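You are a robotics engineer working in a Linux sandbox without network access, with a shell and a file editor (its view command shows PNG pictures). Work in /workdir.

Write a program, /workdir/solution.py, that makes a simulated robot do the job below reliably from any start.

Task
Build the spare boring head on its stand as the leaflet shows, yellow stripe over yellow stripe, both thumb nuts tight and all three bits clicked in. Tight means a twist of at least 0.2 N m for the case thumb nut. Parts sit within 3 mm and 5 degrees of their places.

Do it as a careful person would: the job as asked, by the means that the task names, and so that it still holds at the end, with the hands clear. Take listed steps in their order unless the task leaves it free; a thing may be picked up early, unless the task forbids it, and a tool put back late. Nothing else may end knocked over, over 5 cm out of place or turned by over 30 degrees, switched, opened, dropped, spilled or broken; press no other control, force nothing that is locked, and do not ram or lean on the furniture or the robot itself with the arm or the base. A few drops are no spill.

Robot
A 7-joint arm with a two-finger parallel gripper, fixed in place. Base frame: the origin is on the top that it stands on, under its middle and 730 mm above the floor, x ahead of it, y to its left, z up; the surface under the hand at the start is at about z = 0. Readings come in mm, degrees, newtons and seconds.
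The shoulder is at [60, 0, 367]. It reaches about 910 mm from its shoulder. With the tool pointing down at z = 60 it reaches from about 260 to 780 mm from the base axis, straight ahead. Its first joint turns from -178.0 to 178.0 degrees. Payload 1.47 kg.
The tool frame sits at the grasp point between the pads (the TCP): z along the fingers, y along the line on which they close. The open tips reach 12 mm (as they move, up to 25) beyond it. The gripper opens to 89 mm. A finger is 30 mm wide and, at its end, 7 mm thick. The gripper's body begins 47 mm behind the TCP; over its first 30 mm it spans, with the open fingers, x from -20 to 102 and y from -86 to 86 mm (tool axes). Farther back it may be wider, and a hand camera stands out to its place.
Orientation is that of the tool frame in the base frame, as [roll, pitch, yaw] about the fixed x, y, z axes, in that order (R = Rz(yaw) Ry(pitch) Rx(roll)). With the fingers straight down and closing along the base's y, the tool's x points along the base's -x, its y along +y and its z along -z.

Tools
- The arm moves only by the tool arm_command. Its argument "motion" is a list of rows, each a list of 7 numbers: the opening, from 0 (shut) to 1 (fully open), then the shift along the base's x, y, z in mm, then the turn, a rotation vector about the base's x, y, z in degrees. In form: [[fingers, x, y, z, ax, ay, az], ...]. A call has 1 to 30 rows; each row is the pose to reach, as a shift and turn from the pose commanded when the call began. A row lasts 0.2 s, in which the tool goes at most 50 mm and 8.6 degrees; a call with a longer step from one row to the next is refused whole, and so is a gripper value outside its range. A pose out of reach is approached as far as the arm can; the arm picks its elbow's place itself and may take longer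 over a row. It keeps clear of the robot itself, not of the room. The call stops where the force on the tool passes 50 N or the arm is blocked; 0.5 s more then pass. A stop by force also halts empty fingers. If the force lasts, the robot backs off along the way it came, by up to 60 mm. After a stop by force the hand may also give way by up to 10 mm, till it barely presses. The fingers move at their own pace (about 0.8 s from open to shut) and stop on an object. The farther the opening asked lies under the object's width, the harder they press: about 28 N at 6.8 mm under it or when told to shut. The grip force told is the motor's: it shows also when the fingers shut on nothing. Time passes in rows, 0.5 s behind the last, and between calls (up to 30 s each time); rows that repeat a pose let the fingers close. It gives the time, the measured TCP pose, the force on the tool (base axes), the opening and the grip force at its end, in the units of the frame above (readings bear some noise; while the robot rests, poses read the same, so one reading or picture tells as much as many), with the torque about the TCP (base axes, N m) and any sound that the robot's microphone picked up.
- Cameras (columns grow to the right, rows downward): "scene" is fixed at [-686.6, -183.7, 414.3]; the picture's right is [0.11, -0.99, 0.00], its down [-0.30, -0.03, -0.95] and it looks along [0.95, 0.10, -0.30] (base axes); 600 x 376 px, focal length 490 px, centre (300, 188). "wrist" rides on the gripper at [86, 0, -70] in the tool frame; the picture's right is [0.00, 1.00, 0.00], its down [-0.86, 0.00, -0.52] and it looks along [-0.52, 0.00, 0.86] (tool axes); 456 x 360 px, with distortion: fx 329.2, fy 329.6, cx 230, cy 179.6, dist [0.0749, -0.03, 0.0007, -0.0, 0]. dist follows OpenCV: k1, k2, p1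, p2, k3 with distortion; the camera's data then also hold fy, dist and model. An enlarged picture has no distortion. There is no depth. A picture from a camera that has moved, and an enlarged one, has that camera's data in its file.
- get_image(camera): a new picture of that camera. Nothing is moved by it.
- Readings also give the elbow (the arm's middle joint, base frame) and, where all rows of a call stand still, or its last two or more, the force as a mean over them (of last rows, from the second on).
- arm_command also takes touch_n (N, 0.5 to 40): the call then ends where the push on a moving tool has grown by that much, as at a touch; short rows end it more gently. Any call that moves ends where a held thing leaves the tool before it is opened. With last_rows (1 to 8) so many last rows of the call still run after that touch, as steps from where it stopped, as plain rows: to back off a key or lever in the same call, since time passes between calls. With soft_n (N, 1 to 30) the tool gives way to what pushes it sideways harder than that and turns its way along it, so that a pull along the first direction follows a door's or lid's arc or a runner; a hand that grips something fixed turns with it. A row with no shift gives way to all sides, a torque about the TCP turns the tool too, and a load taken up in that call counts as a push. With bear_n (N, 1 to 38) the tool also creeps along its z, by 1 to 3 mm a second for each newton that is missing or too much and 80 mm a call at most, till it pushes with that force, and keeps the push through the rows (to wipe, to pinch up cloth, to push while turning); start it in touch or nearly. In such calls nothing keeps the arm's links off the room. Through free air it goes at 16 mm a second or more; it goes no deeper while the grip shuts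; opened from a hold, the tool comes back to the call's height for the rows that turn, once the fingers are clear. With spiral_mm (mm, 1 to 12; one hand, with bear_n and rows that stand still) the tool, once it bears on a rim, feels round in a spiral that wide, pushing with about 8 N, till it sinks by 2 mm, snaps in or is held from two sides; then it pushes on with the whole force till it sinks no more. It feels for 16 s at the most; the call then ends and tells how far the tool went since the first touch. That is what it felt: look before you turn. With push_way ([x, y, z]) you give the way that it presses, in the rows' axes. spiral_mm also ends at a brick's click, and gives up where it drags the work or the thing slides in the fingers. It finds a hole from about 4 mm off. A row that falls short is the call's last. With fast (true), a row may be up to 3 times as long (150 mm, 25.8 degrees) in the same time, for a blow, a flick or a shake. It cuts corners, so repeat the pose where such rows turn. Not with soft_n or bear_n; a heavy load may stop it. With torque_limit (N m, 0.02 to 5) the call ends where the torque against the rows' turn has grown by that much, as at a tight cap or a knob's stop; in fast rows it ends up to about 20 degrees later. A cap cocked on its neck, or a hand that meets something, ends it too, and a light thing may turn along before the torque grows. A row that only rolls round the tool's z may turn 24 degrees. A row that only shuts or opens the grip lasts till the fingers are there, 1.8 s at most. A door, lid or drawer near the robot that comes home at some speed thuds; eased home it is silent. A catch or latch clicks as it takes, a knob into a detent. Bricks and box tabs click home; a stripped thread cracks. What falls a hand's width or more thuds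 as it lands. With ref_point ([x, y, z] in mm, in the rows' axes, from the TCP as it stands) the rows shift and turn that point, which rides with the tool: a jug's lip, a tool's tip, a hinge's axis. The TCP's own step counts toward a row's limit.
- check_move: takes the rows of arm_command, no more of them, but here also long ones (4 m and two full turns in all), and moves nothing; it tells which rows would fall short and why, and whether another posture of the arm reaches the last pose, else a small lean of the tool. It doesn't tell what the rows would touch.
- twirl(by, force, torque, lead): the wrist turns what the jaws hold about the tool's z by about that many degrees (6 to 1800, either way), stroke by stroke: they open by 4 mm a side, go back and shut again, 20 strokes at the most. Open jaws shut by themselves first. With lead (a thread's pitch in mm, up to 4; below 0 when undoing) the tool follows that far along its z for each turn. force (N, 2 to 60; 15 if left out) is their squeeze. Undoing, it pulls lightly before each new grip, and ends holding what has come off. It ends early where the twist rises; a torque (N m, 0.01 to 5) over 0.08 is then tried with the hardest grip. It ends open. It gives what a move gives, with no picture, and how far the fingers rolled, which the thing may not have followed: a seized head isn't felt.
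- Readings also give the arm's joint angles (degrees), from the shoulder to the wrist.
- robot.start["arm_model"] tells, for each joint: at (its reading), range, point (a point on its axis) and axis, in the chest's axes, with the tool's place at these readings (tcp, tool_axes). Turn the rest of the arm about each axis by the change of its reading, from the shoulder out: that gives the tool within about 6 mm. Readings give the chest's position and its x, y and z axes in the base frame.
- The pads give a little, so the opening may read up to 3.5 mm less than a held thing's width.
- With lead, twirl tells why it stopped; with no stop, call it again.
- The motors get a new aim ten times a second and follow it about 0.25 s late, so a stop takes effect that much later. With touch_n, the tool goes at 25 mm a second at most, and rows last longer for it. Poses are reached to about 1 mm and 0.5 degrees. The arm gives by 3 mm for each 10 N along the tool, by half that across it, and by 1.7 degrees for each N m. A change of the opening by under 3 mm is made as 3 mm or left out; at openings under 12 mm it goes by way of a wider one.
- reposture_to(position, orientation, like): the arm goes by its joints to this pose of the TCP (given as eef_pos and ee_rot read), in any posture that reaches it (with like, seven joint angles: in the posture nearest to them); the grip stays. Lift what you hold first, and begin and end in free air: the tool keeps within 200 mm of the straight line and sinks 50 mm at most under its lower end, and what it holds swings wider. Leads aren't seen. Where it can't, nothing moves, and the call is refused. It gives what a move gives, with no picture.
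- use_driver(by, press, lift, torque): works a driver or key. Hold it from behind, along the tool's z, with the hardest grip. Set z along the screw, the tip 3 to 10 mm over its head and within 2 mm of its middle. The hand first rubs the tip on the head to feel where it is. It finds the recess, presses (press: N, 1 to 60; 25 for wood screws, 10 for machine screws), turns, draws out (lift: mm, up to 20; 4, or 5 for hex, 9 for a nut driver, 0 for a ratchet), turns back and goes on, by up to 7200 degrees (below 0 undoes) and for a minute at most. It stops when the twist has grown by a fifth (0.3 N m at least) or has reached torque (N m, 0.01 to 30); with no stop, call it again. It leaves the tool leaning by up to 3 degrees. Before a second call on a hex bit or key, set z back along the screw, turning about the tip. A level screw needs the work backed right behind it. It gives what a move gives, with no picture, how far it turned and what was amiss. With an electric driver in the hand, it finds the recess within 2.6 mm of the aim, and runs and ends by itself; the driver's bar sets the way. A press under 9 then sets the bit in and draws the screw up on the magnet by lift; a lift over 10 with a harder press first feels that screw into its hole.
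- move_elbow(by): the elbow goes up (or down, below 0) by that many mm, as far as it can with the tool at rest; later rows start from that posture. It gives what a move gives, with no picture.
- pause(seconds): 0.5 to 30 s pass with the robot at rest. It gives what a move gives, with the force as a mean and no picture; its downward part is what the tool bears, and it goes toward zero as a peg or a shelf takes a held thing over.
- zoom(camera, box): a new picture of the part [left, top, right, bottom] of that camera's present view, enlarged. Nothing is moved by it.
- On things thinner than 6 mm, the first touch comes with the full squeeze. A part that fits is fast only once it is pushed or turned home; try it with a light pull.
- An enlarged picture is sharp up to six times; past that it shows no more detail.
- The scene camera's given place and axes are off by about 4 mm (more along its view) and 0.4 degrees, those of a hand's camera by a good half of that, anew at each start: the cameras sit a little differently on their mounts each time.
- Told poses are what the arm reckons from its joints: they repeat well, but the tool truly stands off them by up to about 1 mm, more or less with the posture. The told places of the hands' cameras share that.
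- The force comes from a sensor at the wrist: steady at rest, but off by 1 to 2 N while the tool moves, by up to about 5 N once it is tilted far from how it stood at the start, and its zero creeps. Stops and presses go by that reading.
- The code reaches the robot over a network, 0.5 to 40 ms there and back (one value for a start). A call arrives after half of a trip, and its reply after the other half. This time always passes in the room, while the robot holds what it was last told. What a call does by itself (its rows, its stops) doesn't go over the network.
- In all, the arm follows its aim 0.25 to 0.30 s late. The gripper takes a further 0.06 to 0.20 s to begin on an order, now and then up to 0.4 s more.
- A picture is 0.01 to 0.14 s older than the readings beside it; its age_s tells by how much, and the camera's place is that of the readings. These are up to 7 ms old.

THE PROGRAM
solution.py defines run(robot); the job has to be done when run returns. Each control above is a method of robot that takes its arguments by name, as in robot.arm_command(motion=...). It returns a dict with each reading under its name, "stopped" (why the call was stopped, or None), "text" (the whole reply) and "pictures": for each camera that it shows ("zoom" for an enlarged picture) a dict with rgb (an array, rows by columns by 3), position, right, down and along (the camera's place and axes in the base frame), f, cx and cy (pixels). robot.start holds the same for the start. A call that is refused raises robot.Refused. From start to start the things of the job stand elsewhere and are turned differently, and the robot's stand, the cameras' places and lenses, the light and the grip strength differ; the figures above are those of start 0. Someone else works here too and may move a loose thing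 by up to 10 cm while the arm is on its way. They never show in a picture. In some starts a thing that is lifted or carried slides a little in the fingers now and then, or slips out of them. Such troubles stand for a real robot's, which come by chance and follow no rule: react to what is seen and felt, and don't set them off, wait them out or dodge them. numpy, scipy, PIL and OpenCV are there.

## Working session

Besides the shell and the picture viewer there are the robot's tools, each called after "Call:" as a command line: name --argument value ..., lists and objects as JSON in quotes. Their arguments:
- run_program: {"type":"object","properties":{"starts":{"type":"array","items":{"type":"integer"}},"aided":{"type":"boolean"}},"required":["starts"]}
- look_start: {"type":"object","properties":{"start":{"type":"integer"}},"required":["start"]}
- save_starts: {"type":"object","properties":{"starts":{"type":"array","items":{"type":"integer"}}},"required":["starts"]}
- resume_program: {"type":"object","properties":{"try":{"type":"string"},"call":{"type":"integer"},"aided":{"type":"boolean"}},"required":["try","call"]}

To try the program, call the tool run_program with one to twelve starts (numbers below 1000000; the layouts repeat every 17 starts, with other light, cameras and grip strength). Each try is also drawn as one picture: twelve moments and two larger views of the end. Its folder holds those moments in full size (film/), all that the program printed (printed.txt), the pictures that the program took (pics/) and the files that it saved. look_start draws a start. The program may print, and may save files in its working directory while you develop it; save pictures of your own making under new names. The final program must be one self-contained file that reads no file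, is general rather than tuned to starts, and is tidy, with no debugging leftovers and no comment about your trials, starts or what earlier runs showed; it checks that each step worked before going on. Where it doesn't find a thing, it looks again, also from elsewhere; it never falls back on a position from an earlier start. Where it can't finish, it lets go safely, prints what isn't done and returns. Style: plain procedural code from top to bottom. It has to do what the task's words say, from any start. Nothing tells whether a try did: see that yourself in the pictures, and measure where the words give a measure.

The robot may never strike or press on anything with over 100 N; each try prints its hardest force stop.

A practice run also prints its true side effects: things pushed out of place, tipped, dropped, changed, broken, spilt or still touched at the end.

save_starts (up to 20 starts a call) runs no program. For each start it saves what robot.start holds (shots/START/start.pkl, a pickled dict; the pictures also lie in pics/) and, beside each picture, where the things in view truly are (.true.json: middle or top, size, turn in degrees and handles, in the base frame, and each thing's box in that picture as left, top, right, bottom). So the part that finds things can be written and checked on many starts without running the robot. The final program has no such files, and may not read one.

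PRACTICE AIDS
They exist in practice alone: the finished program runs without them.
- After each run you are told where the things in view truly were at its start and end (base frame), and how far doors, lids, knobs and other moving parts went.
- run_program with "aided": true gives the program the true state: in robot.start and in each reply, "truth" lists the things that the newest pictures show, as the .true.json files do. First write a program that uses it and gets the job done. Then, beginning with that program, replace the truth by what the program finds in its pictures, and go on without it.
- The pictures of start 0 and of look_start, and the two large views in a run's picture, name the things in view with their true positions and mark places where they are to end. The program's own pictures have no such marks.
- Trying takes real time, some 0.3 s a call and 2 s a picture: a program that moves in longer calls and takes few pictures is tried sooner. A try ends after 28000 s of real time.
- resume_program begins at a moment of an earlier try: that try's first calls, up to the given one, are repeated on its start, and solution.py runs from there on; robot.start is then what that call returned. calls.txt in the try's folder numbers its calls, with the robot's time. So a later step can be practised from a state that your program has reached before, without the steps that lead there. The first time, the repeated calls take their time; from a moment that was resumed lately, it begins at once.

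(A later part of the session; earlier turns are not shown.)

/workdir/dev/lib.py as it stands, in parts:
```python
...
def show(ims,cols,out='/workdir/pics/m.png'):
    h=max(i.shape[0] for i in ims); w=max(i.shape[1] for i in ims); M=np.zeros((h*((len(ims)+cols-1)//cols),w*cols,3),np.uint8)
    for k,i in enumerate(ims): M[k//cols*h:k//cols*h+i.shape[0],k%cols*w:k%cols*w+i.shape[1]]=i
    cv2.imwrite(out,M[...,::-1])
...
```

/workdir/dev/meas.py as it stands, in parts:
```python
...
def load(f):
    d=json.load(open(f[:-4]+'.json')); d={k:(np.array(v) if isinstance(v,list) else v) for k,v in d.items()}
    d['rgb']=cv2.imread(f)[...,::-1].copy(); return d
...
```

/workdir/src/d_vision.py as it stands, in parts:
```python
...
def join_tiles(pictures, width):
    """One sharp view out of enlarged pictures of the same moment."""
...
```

```bash
cd /workdir && cat src/d_vision.py src/e_room.py
```

```text
# ---------------------------------------------------------------- pictures

LENS_PLACE = np.array([85.6, 0.0, -70.6])
LENS_AXES = np.array([[0.0, 1.0, 0.0], [-0.856, 0.0, -0.517], [-0.517, 0.0, 0.856]])


def fingertip(width):
    """How far the fingertips reach beyond the TCP at an opening."""
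    return np.sqrt(55.0 ** 2 - (width / 2 - 9.0) ** 2) - 30.0


def camera_of(view):
    """Place and axes (right, down, along) of a view's camera, with the mount's error taken out."""
    error = W["mount error"]
    return view["place"] + error[:3] @ view["axes"], turn(error[3:]) @ view["axes"]


def project(view, points):
    place, axes = camera_of(view)
    local = (points - place) @ axes.T
    return local[..., :2] / np.maximum(local[..., 2:], 1.0) * view["f"] + view["centre"]


def on_level(view, pixels, height):
    """The points at a height that these pixels show."""
    place, axes = camera_of(view)
    rays = np.concatenate([(pixels - view["centre"]) / view["f"], np.ones_like(pixels[..., :1])], -1) @ axes
    return place + rays * ((height - place[2]) / np.minimum(rays[..., 2], -0.02))[..., None]


def sample(image, pixels, smooth=True):
    grid = np.asarray(pixels, np.float32).reshape(-1, pixels.shape[-2], 2)
    values = cv2.remap(image, grid, None, cv2.INTER_LINEAR if smooth else cv2.INTER_NEAREST)
    return values.reshape(pixels.shape[:-1] + image.shape[2:])


def shows(view, points):
    """Which points lie in a view's picture and not behind a finger."""
    return sample(view["open"], project(view, np.atleast_2d(points)), False) > 0


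def make_view(rgb, picture, f, centre, width):
    axes = Rotation.from_matrix([picture["right"], picture["down"], picture["along"]]).as_matrix()
    view = dict(rgb=rgb, place=np.array(picture["position"], float), axes=axes, f=f, centre=np.array(centre) - 0.5)
    free = np.zeros(rgb.shape[:2], np.uint8)
    free[2:-2, 2:-2] = 1
    tip, half = fingertip(width), width / 2
    for side in (-1, 1):
        corners = [(x, side * y, z) for x in (-16, 16)
                   for y, z in ((half + 1.2, tip + 1), (half + 9, tip + 1), (half + 1.2, tip - 66), (half + 40, tip - 66))]
        local = (np.array(corners) - LENS_PLACE - W["mount error"][:3] @ LENS_AXES) @ LENS_AXES.T
        pixels = local[:, :2] / local[:, 2:] * f + view["centre"]
        cv2.fillConvexPoly(free, cv2.convexHull(pixels.round().astype(np.int32)), 0)
    view["open"] = free
    return view


def join_tiles(pictures, width):
    """One sharp view out of enlarged pictures of the same moment."""
    f, centre, size = 658.0, np.array([448.0, 350.0]), (890, 704)
    grid = np.stack(np.meshgrid(np.arange(size[0]), np.arange(size[1])), -1) + 0.5 - centre
    total, weight = np.zeros((size[1], size[0], 3), np.float32), np.zeros((size[1], size[0]), np.float32)
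    for tile in pictures:
        pixels = (grid * tile["f"] / f + [tile["cx"] - 0.5, tile["cy"] - 0.5]).astype(np.float32)
        margin = np.minimum(pixels, np.array(tile["rgb"].shape[1::-1]) - 1 - pixels).min(-1).clip(0, 30)
        total += margin[..., None] * cv2.remap(tile["rgb"], pixels, None, cv2.INTER_CUBIC)
        weight += margin
    view = make_view((total / np.maximum(weight, 1e-6)[..., None]).round().astype(np.uint8), pictures[0], f, centre, width)
    view["open"] &= cv2.erode((weight > 0).astype(np.uint8), np.ones((5, 5)))
    return view


def wide_view():
    boxes = [[x, y, x + 238, y + 188] for x in (0, 218) for y in (0, 172)]
    tiles = [W["robot"].zoom(camera="wrist", box=part)["pictures"]["zoom"] for part in boxes]
    return join_tiles(tiles, W["now"]["grip_width"])


def close_view(point, radius):
    """An enlarged view of all that lies within radius of a point."""
    p, rot = measured_pose()
    local = LENS_AXES @ (rot.T @ (point - p) - LENS_PLACE)
    centre = local[:2] / max(local[2], 1.0) * 335.0 + [230.0, 180.0]
    half = np.clip(335.0 * radius / max(local[2], 1.0), 30.0, 170.0) * np.array([456.0 / 360.0, 1.0])
    centre = np.clip(centre, half, [456.0, 360.0] - half)
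    tile = W["robot"].zoom(camera="wrist", box=np.r_[centre - half, centre + half].round().tolist())["pictures"]["zoom"]
    return make_view(tile["rgb"], tile, tile["f"], [tile["cx"], tile["cy"]], W["now"]["grip_width"])


def tints(rgb):
    """Brightness, redness and yellowness on a log scale, the last two against the bench's colour."""
    r, g, b = np.moveaxis(np.log(np.asarray(rgb, np.float32) + 6.0), -1, 0)
    return (r + g + b) / 3, r - g - W["bench tint"][0], g - b - W["bench tint"][1]


# ---------------------------------------------------------------- fitting models to edges

def find_edges(view, points, tangents, reach):
    """Looks across each model edge for the picture's edge: how far off it is (px), how strong, and the normals."""
    if "soft" not in view:
        view["soft"] = cv2.GaussianBlur(view["rgb"].astype(np.float32), (0, 0), 0.8)
    pixels = project(view, points)
    way = unit(project(view, points + 0.1 * tangents) - pixels)
    normals = way[:, ::-1] * [-1, 1]
    steps = np.arange(-np.ceil(2 * reach) - 3, np.ceil(2 * reach) + 4) * 0.5
    across = pixels[:, None] + steps[:, None] * normals[:, None]
    profile = sum(sample(view["soft"], across + shift * way[:, None]) for shift in (-1.0, 0.0, 1.0)) / 3
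    slope = np.linalg.norm(profile[:, 2:] - profile[:, :-2], axis=-1) / (np.linalg.norm(profile[:, 1:-1], axis=-1) + 60)
    peaks = (slope[:, 1:-1] >= slope[:, :-2]) & (slope[:, 1:-1] > slope[:, 2:])
    merit = peaks * slope[:, 1:-1] / (slope[:, 1:-1] + 0.03) * np.exp(-0.7 * (steps[2:-2] / reach) ** 2)
    rows, best = np.arange(len(points)), merit.argmax(axis=1) + 1
    before, peak, after = (slope[rows, best + k] for k in (-1, 0, 1))
    offset = steps[best + 1] + 0.25 * (after - before) / np.maximum(2 * peak - before - after, 1e-9)
    strength = np.where(merit.max(axis=1) > 0, peak ** 2 / (peak ** 2 + 0.015 ** 2), 0.0)
    return np.clip(offset, -2 * reach, 2 * reach), strength, normals


def visible_edges(item, view, spacing, coarse=False):
    eye = camera_of(view)[0]
    points, tangents = edges_of(item, eye, spacing, coarse)
    keep = shows(view, points) & ~hidden_by(item.get("behind", []), points, eye)
    return points[keep], tangents[keep]


def pixel_size(view, point):
    return np.linalg.norm(point - view["place"]) / view["f"]


def fit(item, views, slack, reach, basis=np.eye(3), mount_slack=None):
    """Moves a thing onto its edges in the views. slack: how far it may be off, as three shifts and three
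    turns about the basis axes; reach: how far to look at first, in mm. With mount_slack the camera's
    mount is fitted too."""
    item = dict(item)
    slack = np.r_[slack, np.zeros(6) if mount_slack is None else mount_slack]
    gone = np.r_[np.zeros(6), W["mount error"]]
    free = slack > 0
    for share in (1.0, 1.0, 0.6, 0.35, 0.2, 0.1, 0.05):
        centre = middle(item)
        rows, misses, weights, scales = [], [], [], []
        for view in views:
            size = pixel_size(view, centre)
            points, tangents = visible_edges(item, view, max(0.7, 2 * size))
            if len(points) < 6:
                continue
            span = max(1.5, 0.3 / size, share * reach / size)
            offset, strength, normals = find_edges(view, points, tangents, span)
            place, axes = camera_of(view)
            local = (points - place) @ axes.T
            pull = np.c_[normals, -(normals * local[:, :2]).sum(1) / local[:, 2]] * view["f"] / local[:, 2:]
            world = pull @ axes
            rows.append(np.hstack([world @ basis, np.radians(np.cross(points - centre, world)) @ basis,
                                   -pull, np.radians(np.cross(local, pull))]))
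            misses.append(offset)
            weights.append(strength / (1.0 + (0.15 / size) ** 2))
            scales.append(np.full(len(points), span / 2.5))
        if not rows:
            break
        rows, misses, weights, scales = (np.concatenate(part) for part in (rows, misses, weights, scales))
        step = np.zeros(12)
        for _ in range(5):
            weight = 0.25 * weights / (1 + ((misses - rows @ step) / scales) ** 2) ** 1.5
            a, stiffness = rows[:, free], 1 / slack[free] ** 2
            step[free] = np.linalg.solve(a.T @ (a * weight[:, None]) + np.diag(stiffness),
                                         a.T @ (weight * misses) - stiffness * gone[free])
        spin = turn(basis @ step[3:6])
        item["pos"], item["rot"] = centre + basis @ step[:3] + spin @ (item["pos"] - centre), spin @ item["rot"]
        gone += step
        W["mount error"] = gone[6:].copy()
    item["match"] = match(item, views)
    return item


def match(item, views):
    """The share of a thing's edges that the views show where they should be."""
    found = total = 0.0
    for view in views:
        size = pixel_size(view, middle(item))
        points, tangents = visible_edges(item, view, max(0.7, 2 * size))
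        if len(points):
            span = max(1.3, 0.45 / size)
            offset, strength, _ = find_edges(view, points, tangents, span)
            found += np.sum(strength * np.exp(-(offset / span) ** 2))
            total += len(points)
    return found / max(total, 25.0)


# ---------------------------------------------------------------- finding the large things

MAP_STEP = 4.0
MAP_LINE = np.arange(-900.0, 900.0, MAP_STEP)


def map_points(height):
    x, y = np.meshgrid(MAP_LINE + 200.0, MAP_LINE)
    return np.stack([x, y, np.full_like(x, height)], -1)


def level_map(views, height):
    """What the views show at a height, as seen from above: colours, and where there are any."""
    points = map_points(height)
    rgb, steepest = np.zeros(points.shape, np.float32), np.zeros(points.shape[:2])
    for view in views:
        place, axes = camera_of(view)
        rays = unit(points - place)
        merit = shows(view, points) * (-rays[..., 2] + 0.3 * (rays @ axes[2]))
        better = merit > steepest
        better[better] = ~hidden_by(ROBOT_BODY, points[better], place)
        rgb[better] = sample(cv2.blur(view["rgb"], (4, 4)), project(view, points))[better]
        steepest[better] = merit[better]
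    return rgb, steepest > 0


def best_places(evidence, patches, turns, count=1):
    """Scores, positions and turns at which a pattern of (x, y, length, width, weight) patches fits a map best."""
    found, pivot = [], (len(MAP_LINE) / 2.0,) * 2
    for yaw in turns:
        warp = cv2.getRotationMatrix2D(pivot, float(yaw), 1.0)
        turned = cv2.warpAffine(evidence.astype(np.float32), warp, evidence.shape, borderMode=cv2.BORDER_REPLICATE)
        score = 0.0
        for x, y, length, width, weight in patches:
            mean = cv2.blur(turned, (2 * int(length / MAP_STEP / 2) + 1, 2 * int(width / MAP_STEP / 2) + 1))
            score = score + weight * np.roll(mean, (-round(y / MAP_STEP), -round(x / MAP_STEP)), (0, 1))
        for _ in range(count):
            row, column = np.unravel_index(score.argmax(), score.shape)
            cell = cv2.invertAffineTransform(warp) @ [column, row, 1.0]
            found.append((score[row, column], np.r_[cell * MAP_STEP + MAP_LINE[0] + [200.0, 0.0], 0.0], yaw))
            score[max(row - 3, 0):row + 4, max(column - 3, 0):column + 4] = -np.inf
    places = []
    for score, pos, yaw in sorted(found, key=lambda place: -place[0]):
        if len(places) < count and all(np.linalg.norm(pos - p) > 10 or abs(wrap(yaw - y)) > 8 for _, p, y in places):
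            places.append((score, pos, yaw))
    return places


def slab_patches(length, width):
    """Inside counts for, a band all round against."""
    inner, outer = length * width, (length + 40) * (width + 40)
    return [(0, 0, length, width, 1 + inner / (outer - inner)), (0, 0, length + 40, width + 40, -outer / (outer - inner))]


FLAT = (8, 8, 0, 0, 0, 4)
MOUNT_SLACK = (2.0, 2.0, 3.0, 0.35, 0.35, 0.35)


def find_stand(views):
    """Finds the stand by its blue plate and tells by its holes which way round it is. This also calibrates the camera."""
    rgb, seen = level_map(views, 10.0)
    near = seen & (np.linalg.norm(map_points(0.0) - [300.0, 0.0, 0.0], axis=-1) < 330)
    W["bench tint"] = np.zeros(2)
    W["bench tint"] = np.array([np.median(tint[near]) for tint in tints(rgb)[1:]])
    _, red, yellow = tints(rgb)
    blue = np.where(seen, np.clip((-red - yellow - 0.08) / 0.1, 0, 1), 0.2)
    ways = []
    for _, pos, yaw in best_places(blue, slab_patches(200, 120), range(0, 180, 3), 3):
        for half in (0, 180):
            W["mount error"] = np.zeros(6)
            stand = fit(thing("stand", pos, about_z(yaw + half)), views, FLAT, 8.0, mount_slack=MOUNT_SLACK)
            ways.append((fit(stand, views, FLAT, 4.0, mount_slack=MOUNT_SLACK), W["mount error"]))
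    stand, W["mount error"] = max(ways, key=lambda way: way[0]["match"])
    return stand if stand["match"] > 0.5 else None


def find_leaflet(views):
    """Finds the leaflet behind the stand by the white margin along its foot. Its frame: the middle of the foot,
    y to the front."""
    rgb, seen = level_map(views, 0.0)
    local = (map_points(0.0) - W["stand"]["pos"]) @ W["stand"]["rot"]
    seen &= (local[..., 1] < -60) & (local[..., 1] > -420) & (np.abs(local[..., 0]) < 480)
    bright = tints(rgb)[0]
    bright = np.clip(np.where(seen, bright, np.percentile(bright[seen], 25)), *np.percentile(bright[seen], [25, 90]))
    patches = [(0, -8, 410, 10, 1.0), (0, 8, 410, 10, -1.0), (0, -60, 410, 100, 0.3), (0, 40, 410, 60, -0.3),
               (-232, -8, 36, 10, -0.2), (232, -8, 36, 10, -0.2), (-192, -8, 36, 10, 0.2), (192, -8, 36, 10, 0.2)]
    places = best_places(bright, patches, bearing_of(W["stand"]["rot"][:, 0]) + np.arange(-40, 41), 3)
    leaflet = max((fit(thing("leaflet", pos, about_z(yaw)), views, (15, 8, 0, 0, 0, 3), 14.0) for _, pos, yaw in places),
                  key=lambda item: item["match"])
    return leaflet if leaflet["match"] > 0.3 else None


def find_walls(views):
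    """Finds the bench's edges, square to the stand, and takes a wall to stand at each unless floor or table shows."""
    rgb, seen = level_map(views, 0.0)
    colours = np.stack(tints(rgb), -1) * [0.15, 1.0, 1.0]
    eye = np.mean([view["place"] for view in views], axis=0)
    seen &= ~hidden_by([solid for item in W["things"] for solid in solids_of(item)], map_points(0.0), eye)
    colours[ndimage.binary_dilation(~seen, iterations=2)] = np.nan
    origin, out = W["stand"]["pos"], np.arange(-900.0, 900.0, 2.0)
    W["walls"], W["bench"] = [], []
    for axis in (0, 1):
        normal, lengthwise = W["stand"]["rot"][:, axis], W["stand"]["rot"][:, 1 - axis]
        grid = origin + out[:, None, None] * normal + np.linspace(-0.45, 0.45, 90)[:, None] * BENCH[1 - axis] * lengthwise
        cells = (grid[..., :2] - [200.0, 0.0] - MAP_LINE[0]) / MAP_STEP
        strips = np.ma.masked_invalid(sample(colours, cells, False))
        strips[np.any((cells < 0) | (cells > len(MAP_LINE) - 1), axis=-1)] = np.ma.masked
        changes = np.roll(strips, -4, axis=0) - np.roll(strips, 4, axis=0)
        sizes = np.linalg.norm(np.ma.median(changes, axis=1).filled(0.0), axis=1)
        sizes = ndimage.uniform_filter1d(np.tanh(sizes / 0.08) * np.clip(changes[..., 0].count(axis=1) / 20, 0, 1), 7)
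        span = int(BENCH[axis] / 2)
        low = np.argmax((sizes + np.roll(sizes, -span)) * (out < -200) * (out + BENCH[axis] > 200))
        for side, row in ((-1, low), (1, low + span)):
            edge = side * (out[row] + normal @ origin)
            W["bench"].append((side * normal, edge))
            beyond = strips[np.clip(row + side * np.arange(8, 70), 0, len(out) - 1)]
            no_wall = np.ma.mean((beyond[..., 1] > 0.025) | (beyond[..., 2] < 0.0)) if beyond.count() > 600 else 0.0
            if no_wall < 0.3 and edge - side * normal @ COLUMN > 200:
                W["walls"].append(box(side * normal * (edge + 2996.0), W["stand"]["rot"], [3000.0] * 3))


def on_bench(points, margin=0.0):
    return np.all([points @ normal < edge - margin for normal, edge in W["bench"]], axis=0)


def find_slab(kind, views):
    """Finds a wooden holder by its colour, or the case by its dark top and yellow stripe."""
    length, width, top, _ = SLABS[kind]
    rgb, seen = level_map(views, top)
    bright, red, yellow = tints(rgb)
    points = map_points(0.0)
    seen &= on_bench(points, 5.0)
    if kind == "case":
        dark = np.clip((np.median(bright[seen]) - bright) / 0.4, 0, 1)
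        colour = np.where(yellow > 0.7, -1.0, np.where(np.abs(red) + np.abs(yellow) < 0.25, dark, 0.0))
        patches = [(0, -4, 156, 36, 1.0), (0, 20, 52, 10, -0.8), (-56, 20, 40, 6, 0.3), (56, 20, 40, 6, 0.3)]
    else:
        colour = 1.0 * ((red > 0.1) & (yellow > 0.12) & (yellow < 0.65))
        patches = slab_patches(length + 4, width + 4)
    colour = np.where(seen, colour, 0.2)
    for item in W["things"]:
        if item["kind"] not in SHAPES and item["kind"] != kind:
            colour[hidden_by(solids_of(item), points, views[0]["place"])] = 0.0
    places = best_places(colour, patches, range(0, 360 if kind == "case" else 180, 3), 4)
    slab = max((fit(thing(kind, pos, about_z(yaw)), views, FLAT, 7.0) for _, pos, yaw in places), key=lambda item: item["match"])
    return slab if slab["match"] > 0.45 else None
```

```bash
cd /workdir && cat src/f_motion.py src/g_grasp.py
```

```text
# ---------------------------------------------------------------- keeping the hand and the arm clear

def finger_points(width):
    """Points all over the two fingers, as (x, y, z, radius) in the tool frame."""
    points = []
    for back in (0, 4, 8, 13, 19, 26, 34, 43):
        inner, outer = width / 2, width / 2 + 7.0 + 0.45 * back
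        outline = [(x, y) for x in np.linspace(-15, 15, 9) for y in (inner, outer)]
        outline += [(x, y) for x in (-15, 15) for y in np.linspace(inner, outer, 4 + back // 15)[1:-1]]
        points += [(x, side * y, fingertip(width) - back, 0.0) for x, y in outline for side in (-1, 1)]
    return np.array(points)


def hand_balls(width, fingers=False):
    """Balls that cover the hand behind the fingers, or with them, and leave a little room."""
    tip, half = fingertip(width), width / 2
    pairs = [(0, half + 20, tip - 58, 25), (0, max(half + 26, 40), -58, 23), (0, 13, -67, 23), (0, 17, -112, 44),
             (0, 12, -150, 46), (-40, 10, -115, 24), (92, 6, -84, 30), (62, 0, -115, 24)]
    if fingers:
        pairs += [(x, half + 4 + 0.22 * back, tip - back, 9 + 0.2 * back) for x in (-8, 8) for back in (7, 20, 36)]
    return np.array([(x, side * y, z, r) for x, y, z, r in pairs for side in (-1, 1)], float)


def held_balls():
    held = W["held"]
    if held is None:
        return np.zeros((0, 4))
    if held["kind"] == "case":
        return np.array([[*at(held, x, y, z), 17] for x in range(-68, 69, 17) for y in (-12, 12) for z in (12, 28)])
    return np.array([[*along(held, h), r + 1] for h, r in SHAPES[held["kind"]]["outside"]])


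def obstacles(*without):
    things = [item for item in W["things"] if not any(item is other for other in without)]
    return [solid for item in things for solid in solids_of(item)] + W["walls"] + ROBOT_BODY + [BENCH_TOP]


def least_gap(centres, radii, solids, enough):
    """For each row of balls, the smallest gap to any of the solids, up to enough."""
    gaps = np.full(len(centres), float(enough))
    hubs = centres.mean(axis=1)
    reach = (np.linalg.norm(centres - hubs[:, None], axis=-1) + radii).max(axis=1)
    for solid in solids:
        rows = gap_to(solid, hubs) - reach < gaps
        if rows.any():
            gaps[rows] = np.minimum(gaps[rows], (gap_to(solid, centres[rows]) - radii).min(axis=1))
    return gaps


def tool_gap(p, rot, balls, solids, enough=30.0):
    return least_gap(p[:, None] + balls[:, :3] @ rot.transpose(0, 2, 1), balls[:, 3], solids, enough)


def arm_gap(q, solids, enough=30.0):
    tcp, tool, pivots, _ = forward(q)
    elbow, wrist = pivots[:, 3], pivots[:, 5]
    centres = [elbow + share * (wrist - elbow) for share in (0.0, 0.25, 0.5, 0.75, 1.0)]
    centres += [tcp - back * tool[:, :, 2] for back in (245.0, 195.0)]
    return least_gap(np.stack(centres, 1), np.array([85, 95, 85, 70, 68, 58, 50.0]), solids, enough)


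def body_gap(q, solids, width=None):
    """The smallest gap that the arm, the hand and what it holds leave at each row of joint angles."""
    tcp, tool, _, _ = forward(q)
    balls = np.vstack([hand_balls(width or W["now"]["grip_width"], True), held_balls()])
    return np.minimum(tool_gap(tcp, tool, balls, solids), arm_gap(q, solids))


# ---------------------------------------------------------------- moving

def note(reply):
    W["now"] = reply
    W["heard"] += " ".join(line for line in reply["text"].splitlines() if line.startswith("heard"))
    return reply


def measured_pose():
    return np.array(W["now"]["eef_pos"]), Rotation.from_euler("xyz", W["now"]["ee_rot"], degrees=True).as_matrix()


def joints():
    return np.array(W["now"]["joint angles"])


def felt():
    """The force on the tool beyond what it bore in free air."""
    mean = re.search(r"mean force: \[(.*?)\]", W["now"]["text"])
    return np.array(mean.group(1).split(",") if mean else W["now"]["ft_force"], float) - W["free force"]


def tare():
    W["free force"] = W["free force"] + felt()


def opening_of(width):
    """The gripper's value for a width; for None, the one that leaves the fingers as they are."""
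    if width is not None:
        W["shut"] = width == 0
    elif W["shut"]:
        width = 0.0
    return float(np.clip((W["now"]["grip_width"] if width is None else width) / W["full width"], 0.0, 1.0))


def command(rows, **options):
    return note(W["robot"].arm_command(motion=np.asarray(rows, float).tolist(), **options))


def move(p=None, rot=None, width=None, pace=35.0, rest=1, **options):
    """A short straight move. Tells whether it ran to its end."""
    start, start_rot = W["aim"]
    p, rot = start if p is None else p, start_rot if rot is None else rot
    step = np.r_[p - start, turn_of(rot @ start_rot.T)]
    count = int(np.clip(np.ceil(max(np.linalg.norm(step[:3]) / pace, np.linalg.norm(step[3:]) / 7.0)), 1, 30 - rest))
    shares = np.minimum(np.arange(1, count + rest + 1) / count, 1.0)
    reply = command(np.c_[np.full(len(shares), opening_of(width)), shares[:, None] * step], **options)
    if reply["stopped"] and "as much as was asked" in reply["text"]:
        way = unit(step[:3])
        W["aim"] = start + way * (way @ (measured_pose()[0] - start)), measured_pose()[1]
    else:
        W["aim"] = measured_pose() if reply["stopped"] else (p, rot)
    return not reply["stopped"]


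def shift(step, **options):
    return move(W["aim"][0] + step, **options)


def move_exactly(p, rot, pace=35.0):
    """A move in free air that is corrected until the readings agree with it."""
    if not move(p, rot, pace=pace, rest=2):
        return False
    for _ in range(3):
        now, now_rot = measured_pose()
        if np.linalg.norm((p - now) * [1, 1, 0.5]) < 0.35 and np.linalg.norm(turn_of(rot @ now_rot.T)) < 0.5:
            break
        move(W["aim"][0] + 0.8 * (p - now), turn(0.8 * turn_of(rot @ now_rot.T)) @ W["aim"][1])
    return True


def set_fingers(width):
    move(width=width, rest=1)


def relax():
    """Gives way until the tool bears no load."""
    for _ in range(6):
        if np.linalg.norm(felt()) < 1.6:
            break
        shift(felt() * 0.33 + 0.15 * felt()[2] * outward(), rest=2)
    W["aim"] = measured_pose()


def outward():
    """The way in which the tool creeps when it presses down."""
    return unit((W["aim"][0] - COLUMN) * [1, 1, 0])


def swing(q, pose=None, splits=2):
    """Goes by the joints to a posture. Tells whether it got there."""
    p, rot = pose or [part[0] for part in forward(q)[:2]]
    try:
        reply = note(W["robot"].reposture_to(position=p.tolist(), like=q.tolist(),
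                                             orientation=Rotation.from_matrix(rot).as_euler("xyz", degrees=True).tolist()))
    except W["robot"].Refused:
        return splits > 0 and swing((joints() + q) / 2, None, splits - 1) and swing(q, pose, splits - 1)
    W["aim"] = measured_pose() if reply["stopped"] else (p, rot)
    return not reply["stopped"]


def tucked(q):
    """The posture with the hand high up and close to the column."""
    return np.r_[q[0], W["tucked"][1:6], q[6]]


def ways_out(q):
    """Ways, as lists of postures, from a posture up into free air."""
    p, rot = (part[0] for part in forward(q)[:2])
    lift = max(245.0 - p[2], 50.0)
    inward = unit((COLUMN - p) * [1, 1, 0])
    steps = np.array([0.6 * lift * UP, lift * UP, lift * -rot[:, 2] + 60 * inward, (lift + 110) * UP])
    raised, good = inverse(p + steps, [rot] * len(steps), q)
    ways = [[]] + [[posture] for posture in raised[good]]
    return ways + [way + [tucked(q)] for way in ways]


def route_to(goal, solids):
    """The shortest of the ways to a posture that keeps clear of everything, or None."""
    here = joints()
    routes = [np.array([here] + out + back[::-1] + [goal]) for out in ways_out(here) for back in ways_out(goal)]
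    end_gaps, ends = body_gap(np.array([here, goal]), solids), forward(np.array([here, goal]))[0]
    known = {}
    for route in sorted(routes, key=lambda r: (np.abs(np.diff(r, axis=0)).max(axis=1) + 25).sum()):
        for a, b in zip(route[:-1], route[1:]):
            key = a.tobytes() + b.tobytes()
            if key not in known:
                q = np.linspace(a, b, int(np.abs(b - a).max() / 2.5) + 6)
                away = np.linalg.norm(forward(q)[0][:, None] - ends, axis=-1)
                known[key] = np.all(body_gap(q, solids) >= np.minimum((end_gaps - 3 + 0.12 * away).min(axis=1), 22.0))
            if not known[key]:
                break
        else:
            return route[1:]
    return None


def travel(p, rot):
    """Takes the hand through free air to a pose. Tells whether it got there."""
    goal, good = inverse(p, rot)
    route = route_to(goal[0], obstacles()) if good[0] else None
    if route is None:
        return False
    return all(swing(q) for q in route[:-1]) and swing(route[-1], (p, rot))


# ---------------------------------------------------------------- choosing how to hold a thing
# A grip is (lean, height, side, depth, spare): the fingers lean by that much against the thing's axis and take it
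# at a height on it, which then lies side mm off the pads' middle and depth mm behind their tips; before and after,
# they stand spare mm wider than the thing.

SPINS = np.arange(0.0, 360.0, 7.5)
HOLDS = {"pin": (8.0, [(23, 6)], [(14, 3), (19, 3)]),
         "bush": (19.0, [(15.5, 4.5)], [(13.5, 4)]),
         "drive spindle": (15.0, [(57, 10), (62, 6)], [(56, 5), (61, 5)]),
         "side spindle": (15.0, [(48, 10), (53, 6)], [(47, 5), (52, 5)]),
         "bearing": (21.0, [(7.5, 4.5)], [(8, 3.5)]),
         "case": (48.0, [(32, 12)], [(30, 10)]),
         "nut": (26.0, [(12, 6)], [(12, 5)]),
         "drill": (10.0, [(30, 5)], [(30, 4)]),
         "cup bit": (35.0, [(49.5, 6)], [(49.5, 6)])}


def grips_for(kind):
    """All grips of a kind of thing, with what each costs: straight, central and roomy ones first."""
    _, straight, leaning = HOLDS[kind]
    leans = [0.0] + [sign * lean for lean in (12, 20, 27, 35, 45, 55, 70, 90, 110, 125, 135, 145, 160) for sign in (1, -1)]
    grips = []
    for lean in leans + [180.0]:
        spots = straight if lean == 0 else leaning if lean != 180 else [(leaning[0][0], 5)]
        for rank, (height, depth) in enumerate(spots):
            for side in (0.0, 5.0, -5.0, 9.0, -9.0):
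                for spare in (9.0, 5.0):
                    cost = (lean != 0) * 2.5 + abs(lean) / 12 + abs(side) / 6 + rank + (spare < 9) * 0.7
                    grips.append((cost, (lean, height, side, depth, spare)))
    return sorted(grips)


def tool_poses(item, grip, spins):
    """Where the tool stands when it holds a thing with a grip, for each turn about the thing's axis."""
    lean, height, side, depth, _ = grip
    rot = item["rot"] @ turn(np.outer(spins, UP)) @ pointing_down(0.0, lean)
    return along(item, height) - rot @ [side, 0.0, fingertip(HOLDS[item["kind"]][0]) - depth], rot


def finger_gap(p, rot, widths, solids):
    """The gap that the fingers leave at these openings. A top that they come down on may be nearer than a side."""
    points = np.vstack([finger_points(width) for width in widths])
    return tool_gap(p + 1.5 * UP, rot, points, solids, 8.0)


def rate_poses(p, rot, widths, solids, ways, least=1.2):
    """What each pose of the tool costs; infinite where the hand or the arm has no room, there or at the end of one
    of the ways (steps in the base frame) that lead off from it."""
    costs = np.full(len(p), np.inf)
    rows = np.flatnonzero((rot[:, 2, 2] < -0.52) & (np.abs(rot[:, 2, 1]) < 0.45))
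    ways = [np.broadcast_to(way, p.shape) for way in ways]
    if len(rows):
        room = tool_gap(p[rows], rot[rows], hand_balls(max(widths)), solids, 15.0)
        rows, room = rows[room > 0], room[room > 0]
    if len(rows):
        gaps = finger_gap(p[rows], rot[rows], widths, solids)
        for way in ways:
            for length in (6.0, 16.0, 35.0):
                gaps = np.minimum(gaps, finger_gap(p[rows] + length * unit(way[rows]), rot[rows], widths[-1:], solids))
        rows, room, gaps = rows[gaps > least], room[gaps > least], gaps[gaps > least]
    if len(rows):
        q, good = inverse(p[rows], rot[rows])
        room = np.minimum(room, arm_gap(q, solids, 15.0))
        for way in ways:
            above, fine = inverse(p[rows] + way[rows], rot[rows], q)
            good &= fine & (body_gap(above, solids, max(widths)) > 0)
        strain = np.maximum(np.abs(q[:, 6]) - 120, 0) / 40 + np.abs(wrap(q[:, 4])) / 60 + np.abs(q[:, 6]) / 400
        costs[rows] = np.where(good & (room > 0), 9 / gaps + 6 / (room + 2) + strain + 4 * np.abs(rot[rows, 2, 1]), np.inf)
    return costs


def spins_of(kind):
    return np.array([0.0, 180.0]) if kind == "case" else SPINS


def rate_taking(item, grip, solids, least):
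    p, rot = tool_poses(item, grip, spins_of(item["kind"]))
    width = HOLDS[item["kind"]][0]
    return rate_poses(p, rot, [width, width + grip[4]], solids, [-60 * rot[:, :, 2], 50 * UP], least)


def rate_placing(goal, grip, solids):
    p, rot = tool_poses(goal, grip, spins_of(goal["kind"]))
    width = HOLDS[goal["kind"]][0]
    return rate_poses(p, rot, [width, width + 5.0], solids, [-45 * rot[:, :, 2], (goal.get("travel", 0) + 30) * UP])


def plan_move(item, goals, straight=False, least=1.2):
    """The best way to take a thing and set it at one of the goals: a dict of grip, the two spins and the goal."""
    solids, best = obstacles(item), None
    for cost, grip in grips_for(item["kind"]):
        if straight and grip[0] != 0 or best and cost + 3.6 > best["cost"]:
            break
        fitting = [goal for goal in goals if tool_poses(goal, grip, SPINS)[1][:, 2, 2].min() < -0.52]
        taking = rate_taking(item, grip, solids, least) if fitting else np.array([np.inf])
        if best and cost + taking.min() + 1.6 > best["cost"] or np.isinf(taking.min()):
            continue
        for goal in fitting:
            placing = rate_placing(goal, grip, solids)
            total = cost + taking.min() + placing.min()
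            if total < (best["cost"] if best else np.inf):
                spins = spins_of(item["kind"])
                best = dict(cost=total, grip=grip, goal=goal, take=spins[taking.argmin()], put=spins[placing.argmin()])
    return best


def resting(kind, tilt, yaw, spot):
    """A part that rests with its middle over a spot, its axis tilted towards yaw."""
    shape = SHAPES[kind]
    rot = about_z(yaw) @ turn([0.0, tilt, 0.0])
    heights, radii = shape["outside"].T
    lowest = np.min(heights * np.cos(np.radians(tilt)) - radii * np.sin(np.radians(tilt)))
    pos = np.asarray(spot, float) - rot[:, 2] * shape["length"] / 2
    pos[2] = spot[2] - lowest
    return thing(kind, pos, rot)


def free_spots(item, count=3):
    """Places on the bench with much room round them, in easy reach."""
    spots = np.array([COLUMN + r * heading(a) for r in range(300, 600, 35) for a in range(-100, 101, 5)])
    solids = obstacles(item)[:-1]
    room = np.min([gap_to(solid, spots + height * UP) for solid in solids for height in (10, 120)], axis=0)
    merit = np.minimum(room, 150) - 0.15 * np.abs(np.linalg.norm(spots - COLUMN, axis=1) - 430)
    merit -= 0.02 * np.linalg.norm(spots - W["stand"]["pos"], axis=1) + 1000 * ~on_bench(spots, 90.0)
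    chosen = []
    for _ in range(count):
        chosen.append(spots[merit.argmax()])
        merit[np.linalg.norm(spots - chosen[-1], axis=1) < 80] -= 1000
    return chosen


def plan_next_move(item, seat):
    """Straight into its seat if that can be done; else onto the bench, nearer to upright, for a better grip."""
    kind = item["kind"]
    for least in (1.2, -1.5):
        plan = plan_move(item, [seat], kind in ("bearing", "nut", "bush"), least)
        if plan:
            return plan
        spots = free_spots(item)
        if kind == "case":
            stages = [[thing(kind, spot, about_z(bearing_of(spot - COLUMN))) for spot in spots]]
        else:
            lying = [resting(kind, SHAPES[kind]["lies"], bearing_of(spot - COLUMN) + yaw, spot)
                     for spot in spots[:2] for yaw in (0, 180, 90, -90)]
            stages = [[resting(kind, 0.0, 0.0, spot) for spot in spots]] * (kind not in ("drill", "cup bit")) + [lying]
        for goals in stages:
            plan = plan_move(item, goals, False, least)
            if plan:
                return plan
    return None
```

```bash
cd /workdir && cat dev/lib.py dev/build.py dev/x0.py dev/x1.py dev/t3.py dev/t4.py mont.py; ls runs shots shots/11 shots/11/pics runs/010_start2; python3 - <<'E'
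import json
t=json.load(open('shots/11/pics/000_scene.true.json'))
print(type(t))
for x in (t if isinstance(t,list) else t.get('things',t)): print(x)
E
```

```text
import pickle,sys,time,glob,json
exec(''.join(open(f).read() for f in sorted(glob.glob('/workdir/src/*.py'))))
np.set_printoptions(suppress=True,precision=2,linewidth=170)
def draw(view,items,sc=1.0,col=(0,255,0)):
    im=cv2.resize(view['rgb'],None,fx=sc,fy=sc,interpolation=cv2.INTER_CUBIC).copy()
    for it in items:
        P,_=visible_edges(it,view,max(0.7,3*pixel_size(view,middle(it))/sc))
        for u in (project(view,P)+.5)*sc-.5: im[int(np.clip(round(u[1]),0,im.shape[0]-1)),int(np.clip(round(u[0]),0,im.shape[1]-1))]=col
    return im
def show(ims,cols,out='/workdir/pics/m.png'):
    h=max(i.shape[0] for i in ims); w=max(i.shape[1] for i in ims); M=np.zeros((h*((len(ims)+cols-1)//cols),w*cols,3),np.uint8)
    for k,i in enumerate(ims): M[k//cols*h:k//cols*h+i.shape[0],k%cols*w:k%cols*w+i.shape[1]]=i
    cv2.imwrite(out,M[...,::-1])
def loadpic(f,width=88.8):
    d=json.load(open(f[:-4]+'.json')); return make_view(cv2.imread(f)[...,::-1].copy(),d,d['f'],[d['cx'],d['cy']],width)
def yaw_of(it): return round(float(bearing_of(it['rot'][:,0])),1)
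W['mount error']=np.zeros(6)
import sys,glob
src=''.join(open(f).read() for f in sorted(glob.glob('/workdir/src/*.py')))
for extra in sys.argv[1:]: src+='\n'+open(extra).read()
open('/workdir/solution.py','w').write(src)
def measured_pose():
    return np.array(W["now"]["eef_pos"]), Rotation.from_euler("xyz", W["now"]["ee_rot"], degrees=True).as_matrix()
def b(r):
    ex=[l[:230] for l in r['text'].split('\n') if not l.startswith(('chest','elbow','joint','time_s','eef','ee_rot','ft_force','moment','grip_','stops so'))]
    return f"p{r['eef_pos']} r{r['ee_rot']} F{r['ft_force']} M{r['moment']} w{r['grip_width']} gf{r['grip_force']} {ex}"
def rel(d=(0,0,0),rv=(0,0,0),g=None,n=None,hold=2,say=None,**kw):
    g=W['g'] if g is None else g; W['g']=g; d=np.array(d,float); rv=np.array(rv,float)
    n=n or int(max(1,np.ceil(np.linalg.norm(d)/40),np.ceil(np.linalg.norm(rv)/8)))
    r=W['robot'].arm_command(motion=[[float(g),*map(float,d*k/n),*map(float,rv*k/n)] for k in list(range(1,n+1))+[n]*hold],**kw); W['now']=r
    if say is not None or r['stopped']: print(say,b(r))
    return r
def to(p,R=None,**kw):
    p0,R0=measured_pose(); return rel(np.array(p)-p0,(0,0,0) if R is None else turn_of(R@R0.T),**kw)
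def xinit(robot,g):
    W['robot']=robot; W['now']=robot.start; W['g']=g; W['mount error']=np.zeros(6); np.set_printoptions(suppress=True,precision=2,linewidth=170)
def tru(*names):
    z=W['robot'].zoom(camera='wrist',box=[0,0,456,360])
    print([(t['name'],t['centre'],t.get('tilt')) for t in z['truth'] if any(n in t['name'] for n in names) and t['centre'][2]>40])
def pic(): W['robot'].zoom(camera='wrist',box=[150,220,310,346])
def s(r): return f"{r['eef_pos']} {r['ee_rot']} F{r['ft_force']} M{r['moment']} w{r['grip_width']}"+''.join(' |'+l[:200] for l in r['text'].split('\n') if not l.startswith(('chest','elbow','joint','time_s','eef','ee_rot','ft_force','moment','grip_','stops so','mean f')))
def tell(r,t,*names):
    W['now']=r; z=W['robot'].zoom(camera='wrist',box=[0,0,456,360])
    print(t,s(r),[(t['centre'],t['tilt'],t['yaw']) for t in z.get('truth',[]) if any(n in t['name'] for n in names) and t['centre'][2]>40])
def goto(p,yaw,tilt=0,**kw):
    to(p,pointing_down(yaw,tilt),**kw); return to(p,pointing_down(yaw,tilt))
def wobble(amp,f,dz,per=6):
    ph=np.arange(1,31)*2*np.pi/per; env=np.r_[np.ones(28),0,0]; c,sn=np.cos(ph)*env,np.sin(ph)*env; o=0*c
    W['now']=W['robot'].arm_command(motion=np.array([o+W['g'],o,o,o,amp*c,amp*sn,o]).T.tolist(),bear_n=f,ref_point=[0,0,dz]); return W['now']
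def run(robot):
    xinit(robot,39/89); rel([0,0,100]); 
    W['now']=robot.reposture_to(position=[330,-300,250],orientation=[180,0,0],like=[-48,-10,0,130,0,50,-48])
    goto([202,-323,180],0,g=24/89); goto([202,-323,110],0); pic()
    goto([202,-323,53],0); tell(rel(g=0,hold=3),'grip'); tell(rel([0,0,25],n=6),'lift'); rel([0,0,120]); pic()
    goto([424.6,-255.7,190],0); goto([424.6,-255.7,163],0); p,R=measured_pose()
    v=close_view(p+[0,0,-45],25)
    be=fit(thing('drill',p+[0,0,-48],np.eye(3)),[v],(1,1,0.3,1,1,0),1.5)
    sp=fit(thing('side spindle',[423.7,-255.5,51],np.eye(3)),[v],(1.5,1.5,0,0,0,0),1.5)
    print(be['pos'],be['match'],along(sp,59),sp['match']); d=along(sp,59)-be['pos']; rel(d+[0,0,1])
    for k in range(20):
        f=np.array(W['now']['ft_force']); r=rel([0.5*f[0]-0.04*f[2],0.5*f[1]+0.03*f[2],-2.5],n=2); tell(r,k,'drill')
        if 'click' in r['text'] or r['ft_force'][2]>30: break
    pic()
exec(open('/workdir/dev/lib.py').read())
ims=[]
for run in ('010_start2','010_start34'):
    D=pickle.load(open(f'/workdir/runs/{run}/pano.pkl','rb')); t=time.time(); W['mount error']=np.zeros(6)
    views=[join_tiles([d['pic'] for d in D if d['k']==k],88.8) for k in range(9)]
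    W['things']=[]; st=find_stand(views); W['stand']=st; W['things']=[st]
    print(st['pos'],yaw_of(st),st['match'],W['mount error'],time.time()-t)
    W['leaflet']=L=find_leaflet(views); print(at(L,0,-96,0),yaw_of(L),L['match'],time.time()-t); W['things'].append(L)
    find_walls(views); print([(n[:2],round(e)) for n,e in W['bench']],len(W['walls']),time.time()-t)
    for k in ('spindle holder','bit holder','case'):
        s=find_slab(k,views); print(k,s and (s['pos'],yaw_of(s),s['match']),time.time()-t)
        if s: W['things'].append(s)
exec(open('/workdir/dev/lib.py').read())
ims=[]
for run,k in (('010_start2',3),('010_start34',0)):
    D=pickle.load(open(f'/workdir/runs/{run}/pano.pkl','rb'))
    views=[join_tiles([d['pic'] for d in D if d['k']==k],88.8) for k in range(9)]
    W['things']=[]; st=find_stand(views); W['stand']=st; W['things']=[st]; W['things'].append(find_leaflet(views)); find_walls(views)
    print([(w['centre']/3500).round(1) for w in W['walls']])
    rgb,seen=level_map(views,0.0); im=cv2.resize(np.clip(rgb*1.3,0,255).astype(np.uint8),None,fx=2,fy=2)
    for n,e in W['bench']:
        t=np.cross(UP,n)
        for s in np.arange(-900,900,25):
            p=n*e+t*s; c=((p[:2]-[200,0]+900)/2).round().astype(int)+1; cv2.circle(im,tuple(map(int,c)),1,(255,0,0),-1)
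    print([(n[:2],round(e)) for n,e in W["bench"]])

import sys
from PIL import Image, ImageDraw
out=sys.argv[1]; cols=int(sys.argv[2]); fs=sys.argv[3:]
rot=0; sc=1.0
while fs[0].startswith('-'):
    if fs[0].startswith('-r'): rot=int(fs[0][2:])
    if fs[0].startswith('-s'): sc=float(fs[0][2:])
    fs=fs[1:]
ims=[Image.open(f).convert('RGB').rotate(rot) for f in fs]
ims=[i.resize((int(i.width*sc),int(i.height*sc)),Image.LANCZOS) for i in ims]
w=max(i.width for i in ims); h=max(i.height for i in ims)
M=Image.new('RGB',(w*cols,h*((len(ims)+cols-1)//cols)))
d=ImageDraw.Draw(M)
for k,i in enumerate(ims):
    M.paste(i,((k%cols)*w,(k//cols)*h)); d.text(((k%cols)*w+3,(k//cols)*h+3),fs[k].split('/')[-1][:-4],fill=(0,255,0))
M.save(out)
runs:
002_start1
003_start0
004_start7
006_start11
007_start11
008_start2
009_start11
010_start2
010_start34
011_start11
012_start11
013_start11
014_start11
015_start11
016_start11
017_start11
018_start11
019_start11
020_start11
021_start11
022_start11
023_start11
024_start11

runs/010_start2:
calls.txt
film
film.png
pano.pkl
pics
printed.txt
solution.py

shots:
0
1
10
1005
11
12
13
14
15
16
17
2
22
26
3
34
4
5
6
7
8
9

shots/11:
pics
start.pkl

shots/11/pics:
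000_scene.json
000_scene.png
000_scene.true.json
000_wrist.json
000_wrist.png
000_wrist.true.json
<class 'dict'>
{'name': 'bronze bush', 'centre': [615.0, -36.0, 9.0], 'size': [19.0, 19.0, 18.0], 'yaw': -2.0, 'tilt': 180, 'foot_top_z': [0.0, 18.0], 'box': [179, 217, 187, 227]}
{'name': 'side spindle', 'centre': [689.0, -342.0, 30.0], 'size': [24.0, 24.0, 59.0], 'yaw': 128.0, 'tilt': 0, 'foot_top_z': [0.0, 59.0], 'box': [302, 189, 313, 212]}
{'name': 'needle bearing', 'centre': [270.0, -335.0, 6.0], 'size': [21.0, 21.0, 12.0], 'yaw': -155.0, 'tilt': 0, 'foot_top_z': [0.0, 12.0], 'box': [332, 269, 345, 277]}
{'name': 'bronze bush', 'centre': [552.0, -284.0, 9.0], 'size': [19.0, 19.0, 18.0], 'yaw': -74.0, 'tilt': 0, 'foot_top_z': [0.0, 18.0]}
{'name': 'drive spindle', 'centre': [432.0, -407.0, 34.0], 'size': [24.0, 24.0, 68.0], 'yaw': -155.0, 'tilt': 0, 'foot_top_z': [0.0, 68.0], 'box': [351, 212, 364, 245]}
{'name': 'needle bearing', 'centre': [383.0, -388.0, 6.0], 'size': [21.0, 21.0, 12.0], 'yaw': 7.0, 'tilt': 0, 'foot_top_z': [0.0, 12.0], 'box': [348, 246, 359, 255]}
{'name': 'bronze bush', 'centre': [554.0, -399.0, 9.0], 'size': [19.0, 19.0, 18.0], 'yaw': -153.0, 'tilt': 0, 'foot_top_z': [0.0, 18.0]}
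{'name': 'side spindle', 'centre': [493.0, -377.0, 30.0], 'size': [24.0, 24.0, 59.0], 'yaw': 88.0, 'tilt': 0, 'foot_top_z': [0.0, 59.0], 'box': [330, 209, 343, 236]}
{'name': 'needle bearing', 'centre': [275.0, -395.0, 6.0], 'size': [21.0, 21.0, 12.0], 'yaw': -58.0, 'tilt': 0, 'foot_top_z': [0.0, 12.0], 'box': [366, 266, 378, 277]}
{'name': 'dowel pin', 'centre': [655.0, -407.0, 14.0], 'size': [8.0, 8.0, 28.0], 'yaw': -51.0, 'tilt': 0, 'foot_top_z': [0.0, 28.0]}
{'name': 'dowel pin', 'centre': [634.0, -353.0, 14.0], 'size': [8.0, 8.0, 28.0], 'yaw': 119.0, 'tilt': 0, 'foot_top_z': [0.0, 28.0]}
{'name': 'gear case', 'centre': [259.0, -84.0, 20.0], 'size': [160.0, 48.0, 40.0], 'yaw': -156.0, 'tilt': 0, 'foot_top_z': [0.0, 40.0], 'box': [160, 249, 221, 308]}
{'name': 'case thumb nut', 'centre': [511.0, -175.0, 9.0], 'size': [26.0, 26.0, 18.0], 'yaw': 19.0, 'tilt': 0, 'foot_top_z': [0.0, 18.0], 'box': [237, 227, 249, 238]}
{'name': 'case thumb nut', 'centre': [576.0, -350.0, 9.0], 'size': [26.0, 26.0, 18.0], 'yaw': 120.0, 'tilt': 0, 'foot_top_z': [0.0, 18.0], 'box': [313, 216, 324, 226]}
{'name': 'dowel drill', 'centre': [202.0, -323.0, 34.0], 'size': [10.0, 10.0, 58.0], 'yaw': 100.0, 'tilt': 0, 'foot_top_z': [5.0, 63.0], 'box': [337, 259, 344, 284]}
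{'name': 'hinge cup bit', 'centre': [74.0, -204.0, 12.0], 'size': [35.0, 35.0, 58.0], 'yaw': -105.0, 'tilt': 75, 'foot_top_z': [-13.0, 37.0], 'box': [248, 317, 293, 346]}
```

View /workdir/start0/pics/000_scene.png

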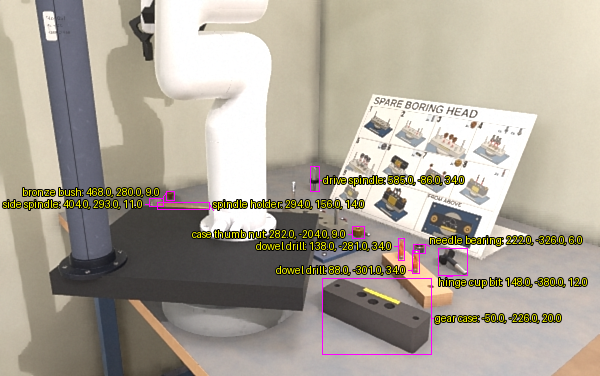

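```bash
cd /workdir && python3 - <<'E'
import json,glob,collections,pickle
c=collections.Counter()
for n in range(17):
    names=collections.Counter()
    seen={}
    for f in glob.glob(f'shots/{n}/pics/*.true.json'):
        t=json.load(open(f))
        for x in t['things']: seen[(x['name'],tuple(x['centre']))]=x
    for (k,_),x in seen.items(): c[k]+=1
print(c)
print(t.keys())
D=pickle.load(open('runs/010_start2/pano.pkl','rb')); print(len(D),D[0].keys())
E
cat > /tmp/v.py <<'E'
exec(open('/workdir/dev/lib.py').read())
D=pickle.load(open('/workdir/runs/010_start2/pano.pkl','rb'))
views=[join_tiles([d['pic'] for d in D if d['k']==k],88.8) for k in range(9)]
show([v['rgb'] for v in views[3:7]],2)
E
python3 /tmp/v.py
```

```text
Counter({'bronze bush': 43, 'needle bearing': 43, 'side spindle': 33, 'case thumb nut': 32, 'dowel drill': 25, 'dowel pin': 21, 'drive spindle': 16, 'hinge cup bit': 16, 'gear case': 15, 'spindle holder': 8, 'leaflet': 7, 'bit holder': 3})
dict_keys(['time_s', 'things'])
36 dict_keys(['pic', 'truth', 'p', 'rot', 'k'])
```

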